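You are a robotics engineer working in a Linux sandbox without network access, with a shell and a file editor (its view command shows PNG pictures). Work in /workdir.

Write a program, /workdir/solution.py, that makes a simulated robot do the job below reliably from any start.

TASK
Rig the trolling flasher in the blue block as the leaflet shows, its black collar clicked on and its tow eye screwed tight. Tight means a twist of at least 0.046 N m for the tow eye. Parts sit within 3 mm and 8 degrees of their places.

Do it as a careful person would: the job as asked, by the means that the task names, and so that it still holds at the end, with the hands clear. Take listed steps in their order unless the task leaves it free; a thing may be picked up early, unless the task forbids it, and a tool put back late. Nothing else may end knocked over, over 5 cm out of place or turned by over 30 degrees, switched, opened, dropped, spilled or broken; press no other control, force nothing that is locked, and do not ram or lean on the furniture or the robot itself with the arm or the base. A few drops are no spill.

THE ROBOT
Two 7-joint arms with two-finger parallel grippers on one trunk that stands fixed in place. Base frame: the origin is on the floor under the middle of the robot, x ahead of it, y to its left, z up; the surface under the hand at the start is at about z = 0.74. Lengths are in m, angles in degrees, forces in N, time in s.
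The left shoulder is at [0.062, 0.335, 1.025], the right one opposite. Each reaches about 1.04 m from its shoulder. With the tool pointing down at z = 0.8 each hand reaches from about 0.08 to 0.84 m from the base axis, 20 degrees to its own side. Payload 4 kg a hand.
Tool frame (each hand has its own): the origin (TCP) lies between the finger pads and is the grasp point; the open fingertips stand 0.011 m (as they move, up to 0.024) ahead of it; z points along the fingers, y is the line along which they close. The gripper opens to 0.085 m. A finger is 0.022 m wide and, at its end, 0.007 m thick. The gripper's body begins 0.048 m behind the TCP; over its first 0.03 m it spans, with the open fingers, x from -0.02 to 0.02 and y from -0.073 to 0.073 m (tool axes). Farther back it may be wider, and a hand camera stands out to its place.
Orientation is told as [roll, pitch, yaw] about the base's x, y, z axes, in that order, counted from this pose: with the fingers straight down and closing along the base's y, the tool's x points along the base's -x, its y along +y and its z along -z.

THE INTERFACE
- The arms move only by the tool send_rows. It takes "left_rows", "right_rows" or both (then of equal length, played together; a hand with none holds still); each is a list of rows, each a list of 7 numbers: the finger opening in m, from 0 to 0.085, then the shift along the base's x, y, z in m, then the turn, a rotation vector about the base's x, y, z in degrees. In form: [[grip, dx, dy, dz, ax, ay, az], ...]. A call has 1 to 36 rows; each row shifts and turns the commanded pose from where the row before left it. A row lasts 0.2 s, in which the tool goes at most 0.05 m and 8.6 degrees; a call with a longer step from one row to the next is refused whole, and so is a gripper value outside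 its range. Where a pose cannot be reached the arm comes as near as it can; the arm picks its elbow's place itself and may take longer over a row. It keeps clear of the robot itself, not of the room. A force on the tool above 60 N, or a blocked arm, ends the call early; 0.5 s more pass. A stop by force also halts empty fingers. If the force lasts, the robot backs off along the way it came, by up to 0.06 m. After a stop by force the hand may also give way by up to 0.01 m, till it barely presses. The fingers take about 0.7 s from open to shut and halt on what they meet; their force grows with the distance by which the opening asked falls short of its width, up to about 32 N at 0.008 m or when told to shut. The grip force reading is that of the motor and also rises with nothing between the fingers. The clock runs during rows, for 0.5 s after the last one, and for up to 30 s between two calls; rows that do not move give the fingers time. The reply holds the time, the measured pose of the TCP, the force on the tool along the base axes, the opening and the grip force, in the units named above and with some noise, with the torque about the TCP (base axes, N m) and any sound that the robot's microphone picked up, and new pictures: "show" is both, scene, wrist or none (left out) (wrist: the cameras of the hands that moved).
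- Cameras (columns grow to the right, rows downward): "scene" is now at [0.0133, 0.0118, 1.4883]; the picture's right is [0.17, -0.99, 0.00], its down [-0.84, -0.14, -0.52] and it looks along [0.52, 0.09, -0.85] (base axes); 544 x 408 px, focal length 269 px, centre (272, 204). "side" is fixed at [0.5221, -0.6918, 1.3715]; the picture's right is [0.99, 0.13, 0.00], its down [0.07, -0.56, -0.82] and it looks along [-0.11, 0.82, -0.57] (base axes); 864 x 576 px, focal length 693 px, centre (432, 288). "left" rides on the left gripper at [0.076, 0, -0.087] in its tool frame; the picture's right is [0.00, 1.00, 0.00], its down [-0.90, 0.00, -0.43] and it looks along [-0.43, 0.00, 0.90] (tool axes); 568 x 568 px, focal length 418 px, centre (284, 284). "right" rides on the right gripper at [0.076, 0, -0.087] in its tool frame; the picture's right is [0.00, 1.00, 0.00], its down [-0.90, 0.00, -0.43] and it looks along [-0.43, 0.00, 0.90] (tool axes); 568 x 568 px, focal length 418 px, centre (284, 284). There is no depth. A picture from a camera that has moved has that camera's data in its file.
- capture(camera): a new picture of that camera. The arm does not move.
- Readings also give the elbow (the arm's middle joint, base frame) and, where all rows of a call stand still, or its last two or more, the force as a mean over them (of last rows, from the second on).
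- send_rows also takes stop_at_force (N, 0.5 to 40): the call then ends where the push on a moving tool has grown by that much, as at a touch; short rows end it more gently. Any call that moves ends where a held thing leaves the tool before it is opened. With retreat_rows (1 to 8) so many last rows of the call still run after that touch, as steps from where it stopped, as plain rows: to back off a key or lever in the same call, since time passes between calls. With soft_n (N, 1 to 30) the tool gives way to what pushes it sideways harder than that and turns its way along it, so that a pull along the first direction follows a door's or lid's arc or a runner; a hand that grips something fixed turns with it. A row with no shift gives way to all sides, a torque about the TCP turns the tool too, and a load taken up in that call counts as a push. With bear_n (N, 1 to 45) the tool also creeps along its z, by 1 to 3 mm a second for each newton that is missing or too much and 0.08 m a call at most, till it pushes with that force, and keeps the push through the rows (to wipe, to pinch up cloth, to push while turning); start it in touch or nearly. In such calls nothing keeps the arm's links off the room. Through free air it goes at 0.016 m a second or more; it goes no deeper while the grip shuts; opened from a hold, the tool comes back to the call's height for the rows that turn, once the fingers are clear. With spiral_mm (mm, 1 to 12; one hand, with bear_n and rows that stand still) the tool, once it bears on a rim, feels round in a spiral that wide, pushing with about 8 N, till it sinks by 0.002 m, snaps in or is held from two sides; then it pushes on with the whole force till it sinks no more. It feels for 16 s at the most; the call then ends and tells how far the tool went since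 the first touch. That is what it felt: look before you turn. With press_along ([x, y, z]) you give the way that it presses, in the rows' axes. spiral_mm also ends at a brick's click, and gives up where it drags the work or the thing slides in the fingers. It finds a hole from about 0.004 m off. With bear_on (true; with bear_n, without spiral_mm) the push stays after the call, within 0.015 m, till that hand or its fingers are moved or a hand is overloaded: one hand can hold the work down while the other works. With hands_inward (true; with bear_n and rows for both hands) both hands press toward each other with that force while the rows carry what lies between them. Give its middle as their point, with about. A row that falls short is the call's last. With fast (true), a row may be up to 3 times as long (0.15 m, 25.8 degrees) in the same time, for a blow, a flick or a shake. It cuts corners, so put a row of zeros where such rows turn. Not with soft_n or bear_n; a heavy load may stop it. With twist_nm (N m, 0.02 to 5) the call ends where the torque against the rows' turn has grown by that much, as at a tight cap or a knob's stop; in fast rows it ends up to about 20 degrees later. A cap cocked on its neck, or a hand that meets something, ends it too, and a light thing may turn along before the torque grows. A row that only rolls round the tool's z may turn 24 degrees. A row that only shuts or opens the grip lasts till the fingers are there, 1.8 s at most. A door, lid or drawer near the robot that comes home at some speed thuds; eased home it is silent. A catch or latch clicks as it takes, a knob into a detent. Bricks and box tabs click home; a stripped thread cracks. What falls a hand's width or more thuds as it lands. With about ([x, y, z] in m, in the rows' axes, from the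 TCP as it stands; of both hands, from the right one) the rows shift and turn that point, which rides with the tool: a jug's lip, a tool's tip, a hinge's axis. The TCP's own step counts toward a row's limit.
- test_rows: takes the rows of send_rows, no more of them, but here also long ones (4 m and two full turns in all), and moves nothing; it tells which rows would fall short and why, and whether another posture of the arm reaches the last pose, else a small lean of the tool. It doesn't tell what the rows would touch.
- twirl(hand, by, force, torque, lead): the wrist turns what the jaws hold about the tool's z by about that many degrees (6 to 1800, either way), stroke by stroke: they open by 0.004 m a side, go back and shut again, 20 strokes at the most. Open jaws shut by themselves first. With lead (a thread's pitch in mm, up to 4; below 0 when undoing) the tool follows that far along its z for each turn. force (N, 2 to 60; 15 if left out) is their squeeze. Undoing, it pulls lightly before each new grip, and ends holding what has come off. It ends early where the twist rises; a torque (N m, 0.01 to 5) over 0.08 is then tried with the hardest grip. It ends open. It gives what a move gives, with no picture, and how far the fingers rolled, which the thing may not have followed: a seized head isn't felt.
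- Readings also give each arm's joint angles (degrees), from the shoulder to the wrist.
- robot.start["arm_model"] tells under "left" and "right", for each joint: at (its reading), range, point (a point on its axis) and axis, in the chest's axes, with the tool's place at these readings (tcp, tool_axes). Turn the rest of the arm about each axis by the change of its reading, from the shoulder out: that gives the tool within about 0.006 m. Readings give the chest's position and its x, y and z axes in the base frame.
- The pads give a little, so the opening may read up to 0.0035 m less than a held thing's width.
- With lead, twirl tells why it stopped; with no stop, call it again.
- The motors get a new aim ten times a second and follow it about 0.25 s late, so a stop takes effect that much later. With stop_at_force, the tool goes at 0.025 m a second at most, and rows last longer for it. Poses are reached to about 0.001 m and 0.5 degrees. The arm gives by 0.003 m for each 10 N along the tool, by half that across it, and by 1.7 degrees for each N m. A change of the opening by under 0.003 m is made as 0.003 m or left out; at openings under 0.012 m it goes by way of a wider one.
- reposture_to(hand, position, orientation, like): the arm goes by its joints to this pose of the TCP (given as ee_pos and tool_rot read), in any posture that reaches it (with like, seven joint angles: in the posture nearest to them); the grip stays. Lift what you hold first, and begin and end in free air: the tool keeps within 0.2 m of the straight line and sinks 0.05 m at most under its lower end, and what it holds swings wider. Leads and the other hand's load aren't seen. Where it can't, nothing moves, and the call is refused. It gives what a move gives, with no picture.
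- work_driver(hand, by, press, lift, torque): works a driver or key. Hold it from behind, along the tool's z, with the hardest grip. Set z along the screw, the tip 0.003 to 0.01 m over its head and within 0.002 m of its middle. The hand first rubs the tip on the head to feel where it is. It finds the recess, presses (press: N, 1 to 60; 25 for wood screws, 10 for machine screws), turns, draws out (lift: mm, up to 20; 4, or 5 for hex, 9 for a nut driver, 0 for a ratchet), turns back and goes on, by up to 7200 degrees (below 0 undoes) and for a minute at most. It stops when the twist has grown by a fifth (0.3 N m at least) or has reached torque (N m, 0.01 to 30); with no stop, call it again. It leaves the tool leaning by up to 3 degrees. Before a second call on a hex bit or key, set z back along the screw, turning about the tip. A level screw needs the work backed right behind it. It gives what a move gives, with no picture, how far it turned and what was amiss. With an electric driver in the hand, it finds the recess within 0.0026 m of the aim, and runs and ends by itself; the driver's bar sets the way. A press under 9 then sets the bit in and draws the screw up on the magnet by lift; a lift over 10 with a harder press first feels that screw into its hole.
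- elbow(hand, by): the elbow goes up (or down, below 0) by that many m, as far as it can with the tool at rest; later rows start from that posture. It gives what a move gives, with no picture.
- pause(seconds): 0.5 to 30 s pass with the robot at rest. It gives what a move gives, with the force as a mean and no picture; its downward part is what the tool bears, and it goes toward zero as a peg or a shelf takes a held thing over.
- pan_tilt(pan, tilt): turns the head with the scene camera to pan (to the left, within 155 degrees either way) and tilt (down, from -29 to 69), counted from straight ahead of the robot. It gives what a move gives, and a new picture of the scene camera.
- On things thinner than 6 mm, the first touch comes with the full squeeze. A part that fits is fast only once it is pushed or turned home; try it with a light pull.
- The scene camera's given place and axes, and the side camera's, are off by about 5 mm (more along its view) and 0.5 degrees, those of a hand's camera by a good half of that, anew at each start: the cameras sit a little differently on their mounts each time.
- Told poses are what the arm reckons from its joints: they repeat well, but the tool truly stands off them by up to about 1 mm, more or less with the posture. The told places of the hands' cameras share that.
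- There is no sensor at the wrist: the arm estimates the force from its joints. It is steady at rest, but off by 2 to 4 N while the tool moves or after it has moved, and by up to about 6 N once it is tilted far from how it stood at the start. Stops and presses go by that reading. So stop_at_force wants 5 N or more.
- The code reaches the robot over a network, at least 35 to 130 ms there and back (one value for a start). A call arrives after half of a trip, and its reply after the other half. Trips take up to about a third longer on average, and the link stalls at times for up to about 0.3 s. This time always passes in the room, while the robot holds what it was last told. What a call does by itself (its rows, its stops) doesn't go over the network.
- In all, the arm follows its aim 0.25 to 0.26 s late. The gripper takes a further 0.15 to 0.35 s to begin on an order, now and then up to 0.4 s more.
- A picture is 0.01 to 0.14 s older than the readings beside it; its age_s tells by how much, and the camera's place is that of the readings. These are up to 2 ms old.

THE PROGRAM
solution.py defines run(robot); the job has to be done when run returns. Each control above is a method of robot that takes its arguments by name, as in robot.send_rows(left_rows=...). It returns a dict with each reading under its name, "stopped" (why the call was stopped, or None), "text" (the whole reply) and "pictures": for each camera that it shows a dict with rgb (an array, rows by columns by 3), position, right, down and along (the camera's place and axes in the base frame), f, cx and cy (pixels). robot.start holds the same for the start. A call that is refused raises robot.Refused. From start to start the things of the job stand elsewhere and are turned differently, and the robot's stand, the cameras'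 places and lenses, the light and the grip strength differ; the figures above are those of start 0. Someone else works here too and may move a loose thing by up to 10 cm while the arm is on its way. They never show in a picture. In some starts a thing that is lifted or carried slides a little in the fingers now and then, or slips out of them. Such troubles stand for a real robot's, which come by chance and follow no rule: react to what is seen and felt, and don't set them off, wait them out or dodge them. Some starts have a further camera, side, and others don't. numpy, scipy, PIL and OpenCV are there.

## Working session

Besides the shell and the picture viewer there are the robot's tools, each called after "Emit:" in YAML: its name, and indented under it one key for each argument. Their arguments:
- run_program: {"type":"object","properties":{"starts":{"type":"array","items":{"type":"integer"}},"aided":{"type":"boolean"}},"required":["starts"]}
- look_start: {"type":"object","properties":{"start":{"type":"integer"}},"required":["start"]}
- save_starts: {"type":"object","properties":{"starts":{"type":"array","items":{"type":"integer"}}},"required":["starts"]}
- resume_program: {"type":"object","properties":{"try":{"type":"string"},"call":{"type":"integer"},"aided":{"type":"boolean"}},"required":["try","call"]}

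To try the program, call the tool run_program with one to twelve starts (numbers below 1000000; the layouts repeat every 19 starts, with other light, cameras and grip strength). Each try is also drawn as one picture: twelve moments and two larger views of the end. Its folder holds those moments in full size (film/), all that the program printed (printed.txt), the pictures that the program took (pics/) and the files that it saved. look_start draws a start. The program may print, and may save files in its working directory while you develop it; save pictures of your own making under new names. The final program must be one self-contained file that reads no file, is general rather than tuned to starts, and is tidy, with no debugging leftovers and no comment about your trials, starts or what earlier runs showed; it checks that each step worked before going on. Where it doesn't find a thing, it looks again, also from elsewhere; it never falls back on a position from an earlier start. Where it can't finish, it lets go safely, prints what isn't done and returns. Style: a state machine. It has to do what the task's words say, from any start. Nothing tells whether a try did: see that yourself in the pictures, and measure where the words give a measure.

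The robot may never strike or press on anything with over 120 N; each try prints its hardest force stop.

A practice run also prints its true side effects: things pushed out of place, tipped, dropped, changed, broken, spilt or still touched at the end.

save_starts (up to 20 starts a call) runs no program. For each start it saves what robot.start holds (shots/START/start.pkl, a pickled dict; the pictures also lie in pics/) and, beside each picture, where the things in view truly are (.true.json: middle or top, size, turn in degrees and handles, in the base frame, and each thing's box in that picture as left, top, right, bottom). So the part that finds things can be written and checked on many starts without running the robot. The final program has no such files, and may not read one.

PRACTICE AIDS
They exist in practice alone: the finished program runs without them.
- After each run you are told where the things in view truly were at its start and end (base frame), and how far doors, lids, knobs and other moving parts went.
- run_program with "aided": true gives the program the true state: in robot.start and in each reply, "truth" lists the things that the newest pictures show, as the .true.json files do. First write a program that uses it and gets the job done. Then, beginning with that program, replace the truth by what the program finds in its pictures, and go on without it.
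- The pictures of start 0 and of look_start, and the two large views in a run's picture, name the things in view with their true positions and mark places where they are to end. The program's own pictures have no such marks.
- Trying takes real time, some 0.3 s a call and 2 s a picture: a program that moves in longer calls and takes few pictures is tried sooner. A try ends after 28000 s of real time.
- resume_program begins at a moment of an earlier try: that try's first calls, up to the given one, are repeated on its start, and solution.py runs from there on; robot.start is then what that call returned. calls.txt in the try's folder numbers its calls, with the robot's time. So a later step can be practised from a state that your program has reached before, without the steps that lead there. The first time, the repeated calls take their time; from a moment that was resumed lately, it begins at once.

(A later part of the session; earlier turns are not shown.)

```bash
cd /workdir; cat src/c_shapes.py src/d_world.py
```

```text
# ---------------------------------------------------------------- shapes (sizes in mm)

def circle(count):
    angles = (np.arange(count) + 0.5) * 2 * np.pi / count
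    return np.c_[np.cos(angles), np.sin(angles), np.zeros(count)]


def ring_edge(radius, z):
    out = circle(int(np.clip(radius / MM * 3, 16, 48)))
    return out * radius + UP * z, np.cross(UP, out), out


class Round:
    """A turned, convex piece: (radius, height) from its foot up, round a bore with chamfered mouths."""

    def __init__(self, outline, bore=0.0, mouths=(0.7, 0.7), place=None, crease=60):
        self.r, self.z = np.array(outline, float).T * MM
        self.crease = np.cos(np.radians(crease))
        self.bore, self.mouths, self.place = bore * MM, np.array(mouths) * MM, place or Pose()
        r, z = np.r_[0, self.r, 0], np.r_[self.z[0], self.z, self.z[-1]]
        self.normals = unit(np.c_[np.diff(z), -np.diff(r)])
        self.anchors = np.c_[r[:-1], z[:-1]]
        self.corners = np.concatenate([circle(20) * r + UP * z for r, z in zip(self.r, self.z)])

    def edges(self, eye):
        pieces = []
        for k, (r, z) in enumerate(zip(self.r, self.z)):
            points, tangents, out = ring_edge(r, z)
            below, above = (n[0] * (out @ eye - r) + n[1] * (eye[2] - z) > 0 for n in self.normals[k:k + 2])
            keep = below | above if self.normals[k] @ self.normals[k + 1] < self.crease else below != above
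            pieces.append((points[keep], tangents[keep]))
        for k, (nr, nz) in enumerate(self.normals[1:-1]):
            cosine = (self.r[k] - nz * (eye[2] - self.z[k]) / max(nr, 1e-6)) / max(np.hypot(*eye[:2]), 1e-6)
            for angle in np.arctan2(eye[1], eye[0]) + np.array([1, -1]) * np.arccos(cosine) if abs(cosine) < 1 else ():
                out = np.array([np.cos(angle), np.sin(angle), 0])
                a, b = (out * self.r[j] + UP * self.z[j] for j in (k, k + 1))
                pieces.append(segment(a, b, int(np.clip(norm(b - a) / (1.5 * MM), 1, 40))))
        if self.bore:
            pieces += [ring_edge(self.bore, z)[:2] for z in (self.z[0] + self.mouths[0], self.z[-1] - self.mouths[1])]
        return stack(pieces)

    def holds(self, points):
        r, z = np.hypot(points[..., 0], points[..., 1]), points[..., 2]
        mouth = np.maximum(0, np.maximum(self.z[0] + self.mouths[0] - z, z - self.z[-1] + self.mouths[1]))
        inner = self.bore + mouth + 0.1 * MM if self.bore else -1
        return (z > self.z[0]) & (z < self.z[-1]) & (r > inner) & (r < np.interp(z, self.z, self.r) - 0.15 * MM)

    def draw(self, mask, pixels):
        patch = fill(np.zeros_like(mask), cv2.convexHull(pixels(self.corners)))
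        if self.bore > 3 * MM:
            ends = [fill(np.zeros_like(mask), pixels(circle(20) * self.bore + UP * z)) for z in self.z[[0, -1]]]
            patch &= ~(ends[0] & ends[1])
        mask |= patch

    def cloud(self):
        points = []
        for z in np.linspace(self.z[0], self.z[-1], int((self.z[-1] - self.z[0]) / (5 * MM)) + 2):
            outer = np.interp(z, self.z, self.r)
            for r in np.arange(outer, 0, -8 * MM):
                points.append(circle(int(r / MM * 1.3) + 3) * r + UP * z)
        return np.concatenate(points)


class Rod(Round):
    """A stretch of the shaft; only its two sides count as edges."""

    def __init__(self, low, high):
        super().__init__([(1.95, low), (1.95, high)])

    def edges(self, eye):
        side, count = unit(np.cross(UP, eye)) * self.r[0], int(np.clip((self.z[1] - self.z[0]) / (2 * MM), 8, 50))
        return stack([segment(way + UP * self.z[0], way + UP * self.z[1], count) for way in (side, -side)])


class Box:
    def __init__(self, low, high, place=None):
        self.low, self.high, self.place = np.array(low) * MM, np.array(high) * MM, place or Pose()
        self.corners = np.array([np.where([i & 1, i & 2, i & 4], self.high, self.low) for i in range(8)])

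    def edges(self, eye):
        pairs = [(self.corners[i], self.corners[i | bit]) for bit in (1, 2, 4) for i in range(8) if not i & bit]
        return stack([segment(a, b, int(np.clip(norm(b - a) / (2.5 * MM), 2, 16))) for a, b in pairs])

    def holds(self, points):
        return np.all((points > self.low + 0.1 * MM) & (points < self.high - 0.1 * MM), axis=-1)

    def draw(self, mask, pixels):
        fill(mask, cv2.convexHull(pixels(self.corners)))

    def cloud(self):
        axes = [np.linspace(a, b, int((b - a) / (6 * MM)) + 2) for a, b in zip(self.low, self.high)]
        grid = np.stack(np.meshgrid(*axes), -1).reshape(-1, 3)
        return grid[~self.holds(grid)]


class Sheet:
    """A thin flat piece, given by its rim and a round hole."""

    def __init__(self, rim, place=None, bore=0.0):
        self.corners, self.place, self.bore = np.c_[rim, np.zeros(len(rim))] * MM, place or Pose(), bore * MM

    def edges(self, eye):
        pairs = zip(self.corners, np.roll(self.corners, -1, 0))
        rim = [segment(a, b, max(1, round(norm(b - a) / (3 * MM)))) for a, b in pairs]
        return stack(rim + [ring_edge(self.bore, 0)[:2]] * (self.bore > 0))

    def holds(self, points):
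        return np.zeros(points.shape[:-1], bool)

    def draw(self, mask, pixels):
        fill(mask, pixels(self.corners))

    def cloud(self):
        low, high = self.corners.min(0), self.corners.max(0)
        step = max(5 * MM, norm(high - low) / 30)
        grid = np.mgrid[low[0]:high[0]:step, low[1]:high[1]:step, 0:1].reshape(3, -1).T
        rim = (self.corners[:, :2] / MM).astype(np.float32)
        inside = np.array([cv2.pointPolygonTest(rim, tuple(point[:2] / MM), True) > 1 for point in grid])
        return np.concatenate([self.edges(None)[0][::2], grid[inside & (norm(grid) > self.bore)]])


def fill(mask, polygon):
    return cv2.fillPoly(mask, [np.round(np.reshape(polygon, (-1, 2)) * 16).astype(np.int32)], 1, shift=4)


class Shape:
    """A thing made of pieces; its z is its axis, counted from its foot."""

    SIGHT_STEPS = np.array([0.5, 1, 1.7, 2.6, 3.8, 5.5, 8, 11, 15, 19, 24, 30, 38, 48]) * MM

    def __init__(self, *pieces, face=None):
        self.pieces, self.face = pieces, face
        self.corners = np.concatenate([piece.place(piece.corners) for piece in pieces])
        self.cloud = np.concatenate([piece.place(piece.cloud()) for piece in pieces])
        self.height = self.corners[:, 2].max()
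        self.middle = UP * self.height / 2
        self.radius = norm(self.corners - self.middle).max()

    def showing(self, R):
        """What shows of it: of a mirror-bright part that stands, its top face alone."""
        return self.face if self.face and lean(R[:, 2]) < 20 else self

    def edges(self, eye):
        """Edge points that can be seen from eye, and their directions."""
        found = []
        for piece in self.pieces:
            points, tangents = piece.edges(piece.place.local(eye))
            found.append((piece.place(points), tangents @ piece.place.R.T))
        points, tangents = stack(found)
        sight = unit(eye - points)
        line = points[:, None] + self.SIGHT_STEPS[:, None] * sight[:, None]
        hidden = np.any([piece.holds(piece.place.local(line)).any(1) for piece in self.pieces], axis=0)
        keep = ~hidden & (abs((sight * tangents).sum(1)) < 0.995)
        return points[keep], tangents[keep]

    def draw(self, view, pose, mask=None, corner=(0, 0)):
        mask = np.zeros(view.size[::-1], np.uint8) if mask is None else mask
        for piece in self.pieces:
            frame = pose @ piece.place
            piece.draw(mask, lambda points: (view.project(frame(points)) - corner).astype(np.float32))
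        return mask

    def raised(self, height):
        """Its pieces, moved up along its axis."""
        pieces = [copy.copy(piece) for piece in self.pieces]
        for piece in pieces:
            piece.place = piece.place.shifted(UP * height)
        return pieces

    def resting(self, R, xy, floor):
        """The pose with these axes whose middle is over xy and that touches the floor."""
        return Pose(at_height(xy - R @ self.middle, floor - (self.corners @ R[2]).min()), R)


def star_half_width(out):
    return 90 - np.sqrt(60.1 ** 2 - out ** 2)


def leaf_half_width(out):
    return np.sqrt(59.4 ** 2 - out ** 2) - 43.9


def star_rim():
    out = np.linspace(-39.3, 39.3, 15)
    return np.concatenate([np.c_[star_half_width(out), out] @ spin(angle)[:2, :2].T for angle in (0, 90, 180, 270)])


def leaf_rim():
    z = np.linspace(0, 80, 17)
    half = leaf_half_width(z - 40)
    return np.r_[np.c_[half, z], np.c_[-half, z][-2:0:-1]]


ON_EDGE = turn([np.pi / 2, 0, 0])
BORE = 2.35
BEAD = Shape(Round([(4.4, 0), (5.9, 1.5), (6.5, 3.8), (6.5, 6.2), (5.9, 8.5), (4.4, 10)], BORE))
KEEL = Shape(Round([(7, 0), (9, 2.2), (9, 13.8), (7, 16)], BORE), face=Shape(Round([(9, 13.8), (7, 16)], BORE, crease=40)))
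BUSH = Shape(Round([(12.5, 0), (13, 0.5), (13, 7.2), (12.2, 8)], BORE, (0.7, 0)),
             Round([(7.2, 8), (7.2, 17), (6.3, 18)], BORE, (0, 0.7)))
COLLAR = Shape(Round([(12.4, 0), (13, 0.6), (13, 6.9), (12.4, 7.5)], 7.5, (0.5, 0.5)))
CARRIER = Shape(Round([(7.5, 0), (7.5, 33.3), (6.8, 34)], BORE),
                *[Box((7, -3.35, 0), (35.5, 3.35, 21), Pose(R=spin(angle))) for angle in (0, 90, 180, 270)],
                *[Sheet([(11.5, -1.7), (33, -1.7), (33, 1.7), (11.5, 1.7)], Pose(UP * 21 * MM, spin(angle))) for angle in (0, 90, 180, 270)])
TUBE = Shape(Round([(5, 0), (5.5, 0.5), (5.5, 50.3), (5, 50.8)], BORE))
HOOD = Shape(Round([(31, 0), (31, 8.3), (30.3, 9)], BORE, (0.7, 0)), Round([(7.8, 9), (7.8, 18.3), (7.1, 19)], BORE, (0, 0.7)))
CONE = Shape(Round([(9.5, 0), (10, 0.5), (10, 6), (5.5, 15)], BORE), face=Shape(Round([(5.5, 13), (5.5, 15)], BORE)))
EYE = Shape(Round([(6, 0), (6.4, 2.5), (6.4, 9.5), (3.5, 11.8)]),
            Round([(5.7, -1), (6.4, -0.4), (6.4, 0.4), (5.7, 1)], 4.4, (0, 0), Pose([0, 0, 17 * MM], ON_EDGE)))
STAR = Shape(Sheet(star_rim(), Pose(UP * 0.8 * MM), bore=22))
LEAF = Shape(Sheet(leaf_rim(), Pose(R=ON_EDGE)))
TAB = Shape(Box((-5.7, -2, 0), (5.7, 2, 22)), Round([(5, 22), (5, 25)]))
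SHAFT = Shape(*TAB.pieces, Rod(25, 223))
BLOCK = Shape(Box((-50, -35, 0), (50, 35, 22)))
EASEL = Pose(R=pitch(-68))
LEAFLET = Shape(Sheet([(0, -210), (60, -210), (60, 210), (0, 210)], EASEL))
BOARD = Shape(Box((-150, -380, -18), (150, 380, 0)))

# What belongs to a thing and stays when it is taken, in that thing's frame.
STANDS = {
    LEAFLET: Shape(*[Sheet([(-3, y), (305, y), (305, y + 115), (-3, y + 115)], EASEL) for y in range(-230, 230, 115)]),
    BLOCK: Shape(*[Box((near, -24, 0), (near + 12, 24, 8), Pose(R=spin(90 * k))) for k, near in enumerate((50, 35, 50, 35))]),
    SHAFT: Shape(*[Box((top, -half, z - 6), (14, half, z + 6)) for top, half in ((2, 15), (-7, 5)) for z in (94, 164)]),
    STAR: Shape(Round([(14, -20), (14, 0)]), Round([(7, 0), (7, 8)])),
    LEAF: Shape(Box((-16, -22.5, -6), (16, 22.5, 0)), Box((-14, -4, 0), (14, 4, 16))),
    TUBE: Shape(Round([(2.2, 0), (2.2, 12)]))}


def hand_boxes(opening):
    """The hand as boxes in the tool frame: pads, fingers, links, body, camera and wrist."""
    face, tip = opening / 2 / MM, fingertip(opening) / MM
    sided = [((-11, face, tip - 37.5), (11, face + 6.5, tip)),
             ((-8, face + 6, tip - 22), (8, face + 13, tip - 2)),
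             ((-14, face + 1, tip - 50), (14, face + 20, tip - 22)),
             ((-20, min(face, 8), -62), (20, face / 2 + 46, tip - 47))]
    boxes = sided + [((a[0], -b[1], a[2]), (b[0], -a[1], b[2])) for a, b in sided]
    boxes += [((-20, -73, -105), (20, 73, -52)), ((-38, -42, -150), (38, 42, -100)), ((-56, -20, -123), (-34, 20, -84)),
              ((60, -18, -118), (99, 18, -83)), ((30, -48, -172), (84, 48, -135)), ((-46, -46, -260), (46, 46, -150)),
              ((-75, -75, -385), (75, 75, -260))]
    return np.array(boxes) * MM


def finger_mask(view):
    """The pixels of a hand's picture that its own fingers cover."""
    mask = np.zeros(view.size[::-1], np.uint8)
    for low, high in hand_boxes(view.opening)[:9]:
        fill(mask, cv2.convexHull(view.project(view.tool(Box(low / MM, high / MM).corners)).astype(np.float32)))
    return cv2.dilate(mask, np.ones((5, 5), np.uint8))


# ---------------------------------------------------------------- fitting shapes to pictures

def seen_edges(shape, pose, view):
    points, tangents = shape.edges(pose.local(view.camera.p))
    uv, normals = view.outline(pose(points), tangents @ pose.R.T)
    keep = view.contains(uv, 6)
    if view.bench:
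        keep &= (pose(points)[:, 2] > BOARD_Z - 3 * MM) | (view.bench.inset(view.hit(uv, BOARD_Z)) < -0.5 * MM)
    pixel = np.round(uv[keep]).astype(int)
    keep[keep] = view.covered[pixel[:, 1], pixel[:, 0]] == 0
    return points[keep], uv[keep], normals[keep]


def fit(shape, pose, views, shift, tilt, reaches=(6, 4, 3, 2, 2), prior=None, pivot=None):
    """Fits a shape's edges to pictures; shift (m) and tilt (degrees) say how far it may be off the prior.

    Gives the pose and the share of its edges that were found.
    """
    prior = prior or pose
    pivot = shape.middle if pivot is None else pivot
    sigma = np.r_[np.broadcast_to(shift, 3), np.radians(np.broadcast_to(tilt, 3))]
    base = Pose(prior(pivot), prior.R)
    x = np.r_[pose(pivot) - base.p, rotvec(pose.R @ prior.R.T)]
    share = 0.0

    def placed(x):
        return base.nudged(x) @ Pose(-pivot)

    for reach in reaches:
        marks = []
        for view in views:
            points, uv, normals = seen_edges(shape, placed(x), view)
            if len(points) > 3:
                offset, strength = view.nearest_edges(uv, normals, reach)
                marks.append((view, points, uv + normals * offset[:, None], normals, strength))
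        if not marks:
            return pose, 0.0

        def misses(x):
            now = placed(x)
            return np.concatenate([((view.project(now(points)) - target) * normals).sum(1)
                                   for view, points, target, normals, _ in marks])

        strength = np.concatenate([mark[4] for mark in marks])
        for _ in range(2):
            weight = np.clip(strength / 0.04, 0, 1) / np.sqrt(1 + (3 * misses(x) / reach) ** 2) / 1.2
            x = refine(lambda x: misses(x) * weight, x, sigma, 1)
        share = np.mean(np.clip(strength / 0.025, 0, 1) * np.exp(-0.5 * (misses(x) / 0.9) ** 2))
    return placed(x), share


def best_move(shape, pose, views, moves, pivot=None):
    """Tries a grid spanned by two small moves (shift and turn), and gives the pose with the most contrast at its edges."""
    pivot = shape.middle if pivot is None else pivot

    def moved(u):
        return Pose(pose(pivot), pose.R).nudged(np.asarray(u) @ moves) @ Pose(-pivot)

    seen = []
    for view in views:
        points, uv, normals = seen_edges(shape, pose, view)
        if len(points) > 5:
            flow = np.stack([view.project(moved(u)(points)) - view.project(moved(-u)(points)) for u in np.eye(2)], 1) / 2
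            seen.append((view, uv, normals, flow))
    if not seen:
        return pose
    count = int(np.clip(max(norm(flow).max() for *_, flow in seen), 3, 45))
    grid = np.mgrid[-count:count + 1, -count:count + 1].reshape(2, -1).T / count
    grid = grid[norm(grid) <= 1]
    merit = 0
    for view, uv, normals, flow in seen:
        spots = uv[:, None] + grid @ flow
        g = norm(sample(view.img, spots + normals[:, None]) - sample(view.img, spots - normals[:, None]))
        merit = merit + np.sqrt(np.minimum(g, 0.15)).mean(0)
    return moved(grid[(merit * (1 - 0.08 * norm(grid) ** 2)).argmax()])


def shifts(*ways):
    return np.c_[ways, np.zeros((len(ways), 3))]


LEVEL = np.eye(3)[:2]


# ---------------------------------------------------------------- the kit and the bench

WALLS = np.array([0.42, 0.57])  # how far behind and left of the board's middle the arms may go
THREAD_TILT = 52


class Kind:
    """A sort of part. It is gripped where it is width wide, at height hold; the pads reach dip below that.

    On the shaft it sinks over the part below and takes up rise. Let go with a lean under rock, it falls on its foot;
    knocked over, it leans by lying. Its stand holds it at height perch over the board. A fit of sure finds it.
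    """

    def __init__(self, name, shape, colour, width=0, hold=0, dip=0, rise=None, sink=0, spins=range(0, 360, 15),
                 tilt=THREAD_TILT, rock=24, lying=90, perch=0, sure=0.45):
        self.name, self.shape, self.colour, self.spins, self.tilt = name, shape, colour, spins, tilt
        self.width, self.hold, self.dip, self.sink, self.perch = np.array([width, hold, dip, sink, perch]) * MM
        self.rise = shape.height - self.sink if rise is None else rise * MM
        self.rock, self.lying, self.sure = rock, lying, sure
        self.unlike = colour if colour in ("red", "green", "orange", "blue") else "foreign"
        self.reversible = shape in (BEAD, KEEL, COLLAR, TUBE)


# In the order in which they are looked for: the plainest first.
KINDS = {kind.name: kind for kind in [
    Kind("leaflet", LEAFLET, "paper", sure=0.3),
    Kind("block", BLOCK, "blue"),
    Kind("leaf hood", HOOD, "orange", 15.6, 14.5, 4.6, sink=5.4, rock=42),
    Kind("leaf carrier", CARRIER, "orange", 15, 28, 6, rock=40),
    Kind("red bead", BEAD, "red", 13, 5, 4.3),
    Kind("green bead", BEAD, "green", 13, 5, 4.3, sure=0.57),
    Kind("disc star", STAR, "grey", 61, 0.6, 6, rise=1.2, spins=(0, 90, 180, 270), perch=21),
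    Kind("shaft", SHAFT, "grey", 4, 46, 11, tilt=58, rock=0, perch=8.3),
    Kind("star bush", BUSH, "white", 26, 4.5, 3.7, rise=8.2, rock=40, lying=121),
    Kind("collar", COLLAR, "black", 26, 4.2, 3.2, rise=8.4, rock=42),
    Kind("keel weight", KEEL, "grey", 18, 8, 7),
    Kind("core tube", TUBE, "white", 11, 12, 9, rock=6),
    Kind("leaf", LEAF, "grey", 1.2, 70, 8, rise=0, spins=(0,), tilt=-8, perch=6, sure=0.32),
    Kind("tow eye", EYE, "brass", 12.8, 7, 4, tilt=0),
    Kind("nose cone", CONE, "grey", 20, 3.6, 2.9, rock=34, lying=116)]}


class Body:
    def __init__(self, shape, pose):
        self.shape, self.pose = shape, pose

    @property
    def middle(self):
        return self.pose(self.shape.middle)

    @property
    def cloud(self):
        return self.pose(self.shape.cloud)


class Thing(Body):
    def __init__(self, kind, pose, fallen=False):
        super().__init__(kind.shape, pose)
        self.kind, self.fallen, self.slot, self.measured = kind, fallen, None, False

    @property
    def perched(self):
        return self.kind.perch > 0 and not self.fallen

    @property
    def stands(self):
        return self.shape is SHAFT or lean(self.pose.axis) < 42

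    @property
    def way_off(self):
        """The direction in which the fingers come to it and lift it."""
        return self.pose.axis if lean(self.pose.axis) < 42 else UP

    @property
    def flat(self):
        """Whether it is a leaf or the star, and has fallen."""
        return self.fallen and self.shape in (LEAF, STAR)

    def ends(self):
        """Its pose, and the one with the other end up if that is all the same."""
        return [self.pose, reversed_pose(self.shape, self.pose)][:1 + self.kind.reversible]


def reversed_pose(shape, pose):
    return pose @ Pose(UP * shape.height, np.diag([1.0, -1.0, -1.0]))


def box_gaps(boxes, points):
    """Least distance from points to boxes; below zero inside."""
    if not len(points):
        return 1.0
    q = np.maximum(boxes[:, None, 0] - points, points - boxes[:, None, 1])
    return (norm(np.maximum(q, 0)) + np.minimum(q.max(2), 0)).min()


def box_corners(boxes):
    choice = np.array([[i & 1, i & 2, i & 4] for i in range(8)]) > 0
    return np.where(choice, boxes[:, None, 1], boxes[:, None, 0]).reshape(-1, 3)


class Bench:
    """The board on the table with the fixtures, the loose parts and the rig."""

    def __init__(self, board):
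        self.board, self.half = board, BOARD.corners.max(0)[:2]
        self.fixtures, self.loose, self.rig = [], [], []
        self.rim = board(Sheet(np.array([[-1, -1], [1, -1], [1, 1], [-1, 1]]) * self.half / MM).edges(None)[0])

    def inset(self, points):
        """How far inside the board's edge points lie."""
        return (self.half - abs(self.board.local(points)[..., :2])).min(-1)

    def floor(self, points):
        return np.where(self.inset(points) > 0, BOARD_Z, TABLE_Z)

    def outward(self, point):
        """The way out over the board's nearest edge, in degrees."""
        local = self.board.local(point)[:2]
        return self.board.yaw + azimuth(local * (self.half - abs(local) <= self.inset(point)))

    def rim_near(self, thing):
        """The board's edge, where it rises above a thing's foot."""
        return self.rim if self.floor(thing.middle) < BOARD_Z else self.rim[:0]

    def forget(self, thing):
        self.loose = [each for each in self.loose if each is not thing]

    def bodies(self, *but):
        return [body for body in self.fixtures + self.loose + self.rig if body not in but]

    def cloud(self, *but):
        return np.concatenate([body.cloud for body in self.bodies(*but)])

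    def room(self, tool, boxes, cloud):
        """The gap between a hand and the nearest point of a cloud, up to 50 mm."""
        corners = tool(box_corners(boxes))
        near = np.all((cloud > corners.min(0) - 0.05) & (cloud < corners.max(0) + 0.05), axis=1)
        return min(0.05, box_gaps(boxes, tool.local(cloud[near])))

    def headroom(self, tool, boxes):
        """The gap between a hand and the board or table."""
        corners = tool(box_corners(boxes))
        return min((corners[:, 2] - self.floor(corners)).min(), self.room(tool, boxes, self.rim))


def pinch_point(width, dip, tilt, x=None):
    """The point between the pads that the lowest corner of a tilted hand passes by dip; x may set it to one side."""
    sine, cosine = np.sin(np.radians(tilt)), np.cos(np.radians(tilt))
    if x is None:
        x = -max(0.0, PAD_HALF - dip / (abs(sine) + cosine)) * np.clip(tilt / 25, -1, 1)
    back = (dip - PAD_HALF * abs(sine) - x * sine) / cosine
    return np.array([x, 0, fingertip(width) - back])


def upright_tilt(axis):
    """The tilt of the hand that stands up an axis given in the tool frame."""
    return np.degrees(np.arctan2(axis[0], -axis[2]))


def pinching(point, R, pinch):
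    """The tool pose with axes R that has its pinch point at point."""
    return Pose(point - R @ pinch, R)


def swung(pose, point, degrees):
    """A pose turned about the vertical through a point."""
    return Pose(point, spin(degrees)) @ Pose(-point) @ pose


def blend(a, b, share):
    return Pose(a.p + share * (b.p - a.p), turn(share * rotvec(b.R @ a.R.T)) @ a.R)


def spread(poses, step=0.015):
    """Poses at small steps along a path."""
    dense = []
    for a, b in zip(poses, poses[1:]):
        count = int(max(norm(b.p - a.p), 0.15 * norm(rotvec(b.R @ a.R.T))) / step) + 1
        dense += [blend(a, b, k / count) for k in range(count)]
    return dense + [poses[-1]]


def slide_path(middle, start, end, step=0.015):
    """The moves of a flat part from one turn about its middle and shift to another, at small steps."""
    count = int(max(norm(end[1] - start[1]), 0.15 * np.radians(abs(end[0] - start[0]))) / step) + 2
    return [swung(Pose(), middle, angle).shifted(shift)
            for angle, shift in zip(np.linspace(start[0], end[0], count), np.linspace(start[1], end[1], count))]


def levelled(R):
    """A flat part's axes once it has settled: the one nearest to the vertical is made plumb."""
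    k = abs(R[2]).argmax()
    return swing(R[:, k], UP * np.sign(R[2, k])) @ R
```

```bash
cd /workdir; cat src/e2_survey.py
```

```text
# ---------------------------------------------------------------- finding things

def tints(rgb):
    """Log ratios of red to green and of green to blue, and log brightness."""
    r, g, b = np.moveaxis(np.log(np.asarray(rgb, np.float32) + 6), -1, 0)
    return np.stack([r - g, g - b, (r + g + b) / 3], -1)


def fixed_view(picture):
    return View(picture, Pose(picture["position"], np.array([picture[axis] for axis in ("right", "down", "along")]).T))


def find_board(view):
    """Roughly where the board lies: the patch of its size that is warmest against what is round it."""
    cell = 0.005
    x, y = np.mgrid[0:1.1:cell, -0.9:0.9:cell]
    uv = view.project(np.dstack([x, y, np.full_like(x, BOARD_Z)]))
    tint = tints(sample(view.rgb, uv))
    warmth = tint[..., 0] + tint[..., 1]
    seen = view.contains(uv)
    warmth = np.clip(warmth - np.median(warmth[seen]), -0.25, 0.35) * seen
    size = tuple(np.round(BOARD.corners.max(0)[1::-1] * 2 / cell).astype(int))
    wider = (size[0] + 12, size[1] + 12)
    best = (-np.inf, None)
    for yaw in range(-20, 21, 2):
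        to_grid = cv2.getRotationMatrix2D((x.shape[1] / 2, x.shape[0] / 2), yaw, 1)
        turned = cv2.warpAffine(warmth, to_grid, x.shape[::-1], flags=cv2.WARP_INVERSE_MAP)
        merit = 2 * cv2.boxFilter(turned, -1, size, normalize=False) - cv2.boxFilter(turned, -1, wider, normalize=False)
        row, column = np.unravel_index(merit.argmax(), merit.shape)
        if merit.max() > best[0]:
            column, row = to_grid @ [column, row, 1]
            best = merit.max(), Pose([x[0, 0] + row * cell, y[0, 0] + column * cell, BOARD_Z], spin(yaw))
    return best[1]


HUES = {"wood": (0.0, 0.0, 0.035, 0.04), "brown": (0.15, 0.05, 0.07, 0.08), "table": (-0.32, -0.18, 0.04, 0.04),
        "grey": (-0.12, -0.22, 0.055, 0.07), "blue": (-0.29, -0.43, 0.045, 0.05), "orange": (0.53, 0.3, 0.11, 0.25),
        "red": (1.0, -0.08, 0.25, 0.12), "green": (-0.62, 0.6, 0.17, 0.22), "brass": (0.03, 0.55, 0.09, 0.22)}


def colour_maps(view, board):
    """How likely each pixel has each colour. Hues are means and spreads of the tints, counted from the board's."""
    tint = tints(cv2.GaussianBlur(view.rgb, (0, 0), 0.6))
    on_board = (BOARD.draw(view, board) > 0) & (view.covered == 0)
    a, b, light = np.moveaxis(tint - np.median(tint[on_board] if on_board.any() else tint[0], axis=0), -1, 0)
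    odds = {name: (1 + (((a - a0) / da) ** 2 + ((b - b0) / db) ** 2) / 8) ** -5 / np.sqrt(da * db)
            for name, (a0, b0, da, db) in HUES.items()}
    total = sum(odds.values())
    maps = {name: (each / total).astype(np.float32) for name, each in odds.items()}
    blurred_rim = cv2.morphologyEx(BOARD.draw(view, board), cv2.MORPH_GRADIENT, np.ones((3, 3))) > 0
    maps["grey"][blurred_rim] *= 0.5
    maps["white"] = maps["grey"] * np.clip((light + 0.7) / 0.3, 0, 1)
    maps["black"] = maps["grey"] * np.clip((-0.3 - light) / 0.3, 0, 1)
    maps["paper"] = (1 - maps["table"]) * (view.hit(np.dstack(np.meshgrid(*map(np.arange, view.size))), BOARD_Z)[..., 0] > board.p[0] + 0.155)
    maps["foreign"] = 1 - maps["wood"] - maps["brown"] - maps["table"] - maps["blue"]
    return maps


def some(points, count):
    return points[np.random.default_rng(0).permutation(len(points))[:count]]


def probes(shape, R):
    """Points of a shape that has these axes, and points just outside its plan; from the floor under its middle."""
    pose = shape.resting(R, np.zeros(3), 0.0)
    face = shape.showing(R)
    cloud = pose(face.cloud)
    size = int(shape.radius / MM) + 8
    plan = np.zeros((2 * size, 2 * size), np.uint8)
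    for piece in face.pieces:
        piece.draw(plan, lambda points: ((pose @ piece.place)(points)[:, 1::-1] / MM + size).astype(np.float32))
    gap = cv2.distanceTransform(1 - plan, cv2.DIST_L2, 5)
    around = (np.argwhere(abs(gap - 3) < 0.5) - size) * MM
    around = some(around, 80)
    nearest = norm(around[:, None] - cloud[:, :2]).argmin(1)
    depth = cv2.distanceTransform(plan, cv2.DIST_L2, 5)
    inner = []
    for piece in face.pieces:
        points = (pose @ piece.place)(piece.cloud())
        depths = depth[tuple(np.round(points[:, :2] / MM + size).astype(int).T)]
        inner.append(points[depths >= min(2, depths.max() / 2)])
    return some(np.concatenate(inner), 80), np.c_[around, cloud[nearest, 2]], cloud


class Search:
    """Looks for things in some pictures, over a patch of the bench that is cut into cells."""

    LAYER, LAYERS = 4 * MM, 27

    def __init__(self, bench, views, middle, half, cell, misleading=()):
        self.bench, self.views, self.cell = bench, [copy.copy(view) for view in views], cell
        self.misleading = misleading
        self.maps = [colour_maps(view, bench.board) for view in views]
        for view in self.views:
            view.bench = bench
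        self.corner, self.counts = middle[:2] - half, (2 * np.broadcast_to(half, 2) / cell).astype(int)
        self.spots = np.c_[self.corner + cell * np.argwhere(np.ones(self.counts)), np.zeros(self.counts.prod())]
        self.floor = np.where(bench.inset(self.spots) > 2 * MM, BOARD_Z, TABLE_Z).reshape(self.counts)

    def explain(self, *bodies):
        """Takes the pixels of known things out of the search."""
        for view, body in itertools.product(self.views, bodies):
            if view.camera.local(body.pose(body.shape.corners))[:, 2].min() > 0.01:
                view.covered = view.covered | cv2.dilate(body.shape.draw(view, body.pose), np.ones((5, 5), np.uint8))

    def explain_room(self):
        """Takes wide grey or blue areas beside the board out of the search."""
        for view, maps in zip(self.views, self.maps):
            size = int(0.032 * view.f / (view.camera.p[2] - TABLE_Z)) | 1
            beside = (maps["grey"] + maps["blue"] > 0.5) & (BOARD.draw(view, self.bench.board) == 0)
            wide = cv2.blur(beside.astype(np.float32), (size, size)) > 0.9
            view.covered = view.covered | cv2.dilate(wide.astype(np.uint8), np.ones((size + 4, size + 4), np.uint8))

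    def volume(self, colour):
        """For each cell at each height, how much the pictures agree that it has a colour."""
        sums = np.zeros((self.LAYERS, *self.counts, 2), np.float32)
        for view, maps in zip(self.views, self.maps):
            seen = np.dstack([maps[colour], np.ones_like(maps[colour])]) * (view.covered == 0)[..., None]
            lens = np.array([[view.f, 0, view.centre[0]], [0, view.f, view.centre[1]], [0, 0, 1]]) @ view.camera.R.T
            beside = seen * (1 - BOARD.draw(view, self.bench.board))[..., None]
            for k, z in enumerate(TABLE_Z + self.LAYER * np.arange(self.LAYERS)):
                origin = at_height(self.corner, z) - view.camera.p
                sums[k] += cv2.warpPerspective(seen if z > BOARD_Z - 3 * MM else beside, lens @ np.c_[[0, self.cell, 0], [self.cell, 0, 0], origin],
                                               self.counts[::-1].tolist(), flags=cv2.WARP_INVERSE_MAP | cv2.INTER_LINEAR)
        return sums[..., 0] / (sums[..., 1] + 0.15)

    def cells(self, spots, points):
        index = np.round((spots[:, None, :2] + points[:, :2] - self.corner) / self.cell).astype(int)
        return np.clip(index[..., 0], 0, self.counts[0] - 1), np.clip(index[..., 1], 0, self.counts[1] - 1)

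    def read(self, volume, spots, heights, points):
        layer = np.round((heights[:, None] + points[:, 2] - TABLE_Z) / self.LAYER).astype(int)
        return volume[(np.clip(layer, 0, self.LAYERS - 1), *self.cells(spots, points))]

    def best_place(self, kind, way, spots, inside, outside):
        """Where a part that lies in a certain way agrees best with the colours: the merit and the pose."""
        inner, around, cloud = probes(kind.shape, way.R)
        low = np.r_[some(cloud[cloud[:, 2] < BOARD_Z - TABLE_Z], 150), np.zeros((1, 3))]

        def ground(spots):
            return self.bench.floor(spots) if way.downhill is None else np.full(len(spots), TABLE_Z)

        floor = ground(spots) + way.lift
        rough = self.read(inside, spots, floor, inner[:12]).mean(1) - self.read(outside, spots, floor, around[::8]).mean(1)
        spots = spots[np.argsort(-rough)[:400]]
        for step in min(kind.shape.radius, 0.064) * np.array([1 / 8, 1 / 16, 1 / 32, 0, 0]):
            floor = (self.floor[self.cells(spots, low)] - low[:, 2]).max(1)
            steady = abs(floor - ground(spots)) < 4 * MM
            floor += way.lift
            merit = self.read(inside, spots, floor, inner).mean(1) * (1 - self.read(outside, spots, floor, around).mean(1))
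            merit *= steady * self.trust(spots)
            best = merit.argmax()
            found = merit[best], kind.shape.resting(way.R, spots[best], floor[best])
            spots = spots[best] + np.mgrid[-3:4, -3:4, 0:1].reshape(3, -1).T * max(step, self.cell / 2)
        return found

    def trust(self, spots):
        """Less for the places where a closer look has shown nothing."""
        return np.prod([1 - 0.4 * (norm((spots - place)[..., :2]) < 0.015) for place in self.misleading], axis=0)

    def guesses(self, kind, fallen):
        """For each way that a part may lie: the merit of its best place, the pose there and the odds of that way."""
        radius, inside, outside = kind.shape.radius, self.volume(kind.colour), self.volume(kind.unlike) ** 2
        layers = int((kind.shape.height + kind.perch) / self.LAYER) + 7
        near = cv2.dilate(inside[:layers].max(0), np.ones((int(min(radius, 0.04) / self.cell) | 1,) * 2)) > 0.5
        spots, found = self.spots[near.ravel()], []
        for way in fallen_ways(kind) if fallen and kind.perch else usual_ways(kind, self.bench.board):
            places = spots[self.bench.inset(spots) > 0.02] if way.lift else spots
            if way.downhill is not None:
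                reach = way.downhill * radius
                places = spots[(self.bench.inset(spots + reach) < 0) & (self.bench.inset(spots - reach) > 0)]
            if len(places):
                found.append((*self.best_place(kind, way, places, inside, outside), way.odds))
        return sorted(found, key=lambda guess: -guess[0] * guess[2])

    def agreement(self, kind, pose):
        """How well a part's outline encloses its colour, with bare ground round it."""
        shape, sums = kind.shape.showing(pose.R), np.full((2, 2), 1e-6)
        for view, maps in zip(self.views, self.maps):
            uv = view.project(pose(shape.corners))
            gap = int(min(2.5 * MM * view.f / norm(pose.p - view.camera.p), 10)) + 2
            low, high = (np.clip(corner, 0, view.size).astype(int) for corner in (uv.min(0) - gap, uv.max(0) + gap + 1))
            if np.all(high > low):
                crop, blank = np.s_[low[1]:high[1], low[0]:high[0]], np.zeros((high - low)[::-1], np.uint8)
                inside, free = shape.draw(view, pose, blank.copy(), low), view.covered[crop] == 0
                if pose(shape.corners)[:, 2].min() < BOARD_Z - 0.008 and self.bench.inset(pose(shape.middle)) < 0:
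                    free &= BOARD.draw(view, self.bench.board, blank, low) == 0
                away = cv2.distanceTransform(1 - inside, cv2.DIST_L2, 3)
                for k, (zone, likely) in enumerate(((away == 0, maps[kind.colour][crop]),
                                                    ((away > 1) & (away <= gap), 1 - maps[kind.unlike][crop] ** 2))):
                    sums[k] += likely[zone & free].sum(), (zone & free).sum()
        return np.prod(sums[:, 0] / (sums[:, 1] + 3))

    def rate(self, kind, pose, odds=1.0, loose=False):
        """Fits a guess to the pictures; gives how well it then agrees with them, and its pose.

        A part that is level is kept so, unless it is let loose.
        """
        close = self.cell < 1.5 * MM
        level = not loose and (abs(pose.R[2]).max() if kind.perch else abs(pose.axis[2])) > 0.999
        if kind.shape is SHAFT:
            pose = best_move(SHAFT, pose, self.views, shifts(pose.axis * 0.025, np.cross(UP, pose.axis) * 0.002))
        elif close and kind.shape.radius > 0.02:
            pose = best_move(kind.shape, pose, self.views, shifts(*LEVEL * 0.004))
        shift = np.array([2, 2, 3 if kind.perch and not level else 1]) * MM
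        for _ in range(2 if kind.perch and not level else 1):
            pose, share = fit(kind.shape.showing(pose.R), pose, self.views, shift, [0.01, 0.01, 5] if level else 6,
                              (9, 6, 4, 2, 2) if close else (4, 3, 2, 2))
        return odds * self.trust(pose(kind.shape.middle)) * np.sqrt(share * self.agreement(kind, pose)), pose

    def find(self, kind, fallen=False, known=()):
        """The most likely part of a kind, which may still be at a known pose; and how well it fits the pictures."""
        guesses = self.guesses(kind, fallen)
        count = 60 if self.cell < 1.5 * MM else 30 if fallen else 8
        tries = [(pose, odds) for k, (merit, pose, odds) in enumerate(guesses)
                 if merit > 0.6 * guesses[0][0] and (k < count or odds == 1 and k < 3 * count)]
        rated = [self.rate(kind, *each) for each in tries + [(pose, 0.95) for pose in known]]
        if not rated:
            return None, 0.0
        quality, pose = max(rated, key=lambda each: each[0])
        if fallen and kind.shape is SHAFT:
            quality, pose = max((self.rate(kind, end @ Pose(R=spin(roll))) for end in (pose, reversed_pose(SHAFT, pose))
                                 for roll in (0, 45, 90, 135)), key=lambda each: each[0])
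        elif fallen:
            quality, pose = max((quality, pose), self.rate(kind, pose, 0.9, loose=True), key=lambda each: each[0])
        return Thing(kind, pose, fallen), quality

    def find_anywhere(self, kind, fallen=False):
        """Like find, but a doubtful match has to hold its own against the best ones elsewhere."""
        options, misleading = [self.find(kind, fallen)], self.misleading
        while len(options) < 3 and 0 < options[-1][1] < kind.sure + 0.15:
            self.misleading = [*self.misleading, options[-1][0].middle]
            options.append(self.find(kind, fallen))
        self.misleading = misleading
        return max(options, key=lambda option: option[1])


# A way to lie: the part's axes, how likely that is, how high something holds it up, and where it leans off the board.
Way = collections.namedtuple("Way", "R odds lift downhill", defaults=(1, 0.0, None))


def usual_ways(kind, board):
    """The ways a part may be found: on its stand if it has one, else on its foot, on its side or leaning."""
    shape = kind.shape
    if shape is SHAFT:
        return [Way(spin(board.yaw + yaw) @ pitch(90), lift=kind.perch) for yaw in range(0, 360, 90)]
    yaws = {STAR: range(0, 90, 6), CARRIER: range(0, 90, 9), EYE: range(0, 180, 45), BLOCK: (0, 90),
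            LEAFLET: range(-30, 31, 2)}.get(shape, (0,))
    upright = [spin(board.yaw + yaw) for yaw in yaws]
    ways = [Way(R, lift=kind.perch) for R in upright]
    if shape not in (STAR, BLOCK, LEAF, LEAFLET):
        rolls = {EYE: {90: 0.99, 45: 0.9, 135: 0.9, 0: 0.9}, CARRIER: {45: 0.9}}.get(shape, {0: 0.9})
        step = 5 if shape is TUBE else 15
        for yaw, roll in itertools.product(range(0, 180 if kind.reversible else 360, step), rolls):
            ways.append(Way(spin(yaw) @ pitch(kind.lying) @ spin(roll), rolls[roll]))
    if shape in (CARRIER, HOOD, COLLAR):
        for side, angle, R in itertools.product(board.yaw + np.arange(0, 360, 90), (15, 25, 35), upright):
            ways.append(Way(tipped(side, angle) @ R, 0.95, downhill=heading(side)))
    return ways


def fallen_ways(kind):
    """The ways a part that belongs on a stand may lie once it has been dropped."""
    if kind.shape is SHAFT:
        return [Way(spin(yaw) @ pitch(angle), lift=lift * MM)
                for yaw in range(0, 360, 2) for angle, lift in ((90, 0), (90, 8), (90, 22), (83, 0), (97, 0))]
    if kind.shape is STAR:
        ways = [Way(spin(yaw), lift=lift) for yaw in range(0, 90, 6) for lift in (0, kind.perch)]
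        return ways + [Way(tipped(side, angle) @ spin(yaw), 0.9, lift * MM) for yaw in range(0, 90, 10)
                       for side in range(0, 360, 45) for angle, lift in ((12, 0), (24, 0), (15, 10))]
    ways = [Way(spin(yaw) @ pitch(90) @ spin(roll), odds, lift * MM) for yaw in range(0, 180, 9)
            for roll, lift, odds in ((90, 0, 1), (90, 21, 0.9), (0, 0, 0.9), (30, 0, 0.9), (60, 0, 0.9), (120, 0, 0.9), (150, 0, 0.9))]
    return ways + [Way(spin(yaw) @ pitch(angle) @ spin(90), 0.9) for yaw in range(0, 360, 12) for angle in (75, 55, 30)]


def fit_fallen_shaft(prior, views):
    """Measures a shaft that has been dropped; its tab tells how it is rolled."""
    spot = UP * KINDS["shaft"].hold
    pose = best_move(SHAFT, prior, views, shifts(prior.axis * 0.015, np.cross(UP, prior.axis) * 0.004))
    pose = fit(SHAFT, pose, views, 0.003, 2, pivot=spot)[0]
    rolls = [fit(TAB, pose @ Pose(R=spin(roll)), views, 0.0007, 4, (4, 3, 2, 2)) for roll in range(0, 180, 15)]
    tab = max(rolls, key=lambda each: each[1])[0]
    return fit(SHAFT, Pose(tab.p, swing(tab.axis, pose.axis) @ tab.R), views, 0.001, 1, (3, 2, 2), pivot=spot)


def presence(thing, view, board):
    """How plainly a picture shows a thing at its pose, by its edges and its colour."""
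    shape = thing.shape.showing(thing.pose.R)
    pose, share = fit(shape, thing.pose, [view], [0.0007, 0.0007, 0.001], [1, 1, 4])
    inside = (shape.draw(view, pose) > 0) & (view.covered == 0)
    return share * colour_maps(view, board)[thing.kind.colour][inside].sum() / (inside.sum() + 1)


def read_leaf(pose, views):
    """Turns a leaf's frame so that x is toward its smooth edge and y is its printed face.

    That face has a stripe along the smooth edge; from the other face the jagged edge looks rough.
    """
    angles, radii = np.radians(np.linspace(-32, 32, 130)), 59.4 - np.array([[-0.5], [0.5], [3.6], [8]])
    stripe, rough = np.zeros(2), np.zeros(2)
    for k, side in enumerate((1, -1)):
        points = pose(np.dstack([side * (radii * np.cos(angles) - 43.9), 0 * radii * angles, 40 + radii * np.sin(angles)]) * MM)
        red = np.concatenate([np.log(sample(view.rgb, view.project(points))[..., 0] + 6.0) for view in views], axis=1)
        stripe[k], rough[k] = np.median(red[3] - red[2]), np.median(abs(red[:2, 4:] - red[:2, :-4]).max(0))
    printed = stripe.max() > 0.25
    x = np.array([1, -1])[stripe.argmax() if printed else rough.argmin()]
    y = np.sign(pose.local(views[0].camera.p)[1]) * (1 if printed else -1)
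    return pose @ Pose(LEAF.middle, np.diag([x, y, x * y])) @ Pose(-LEAF.middle)
```

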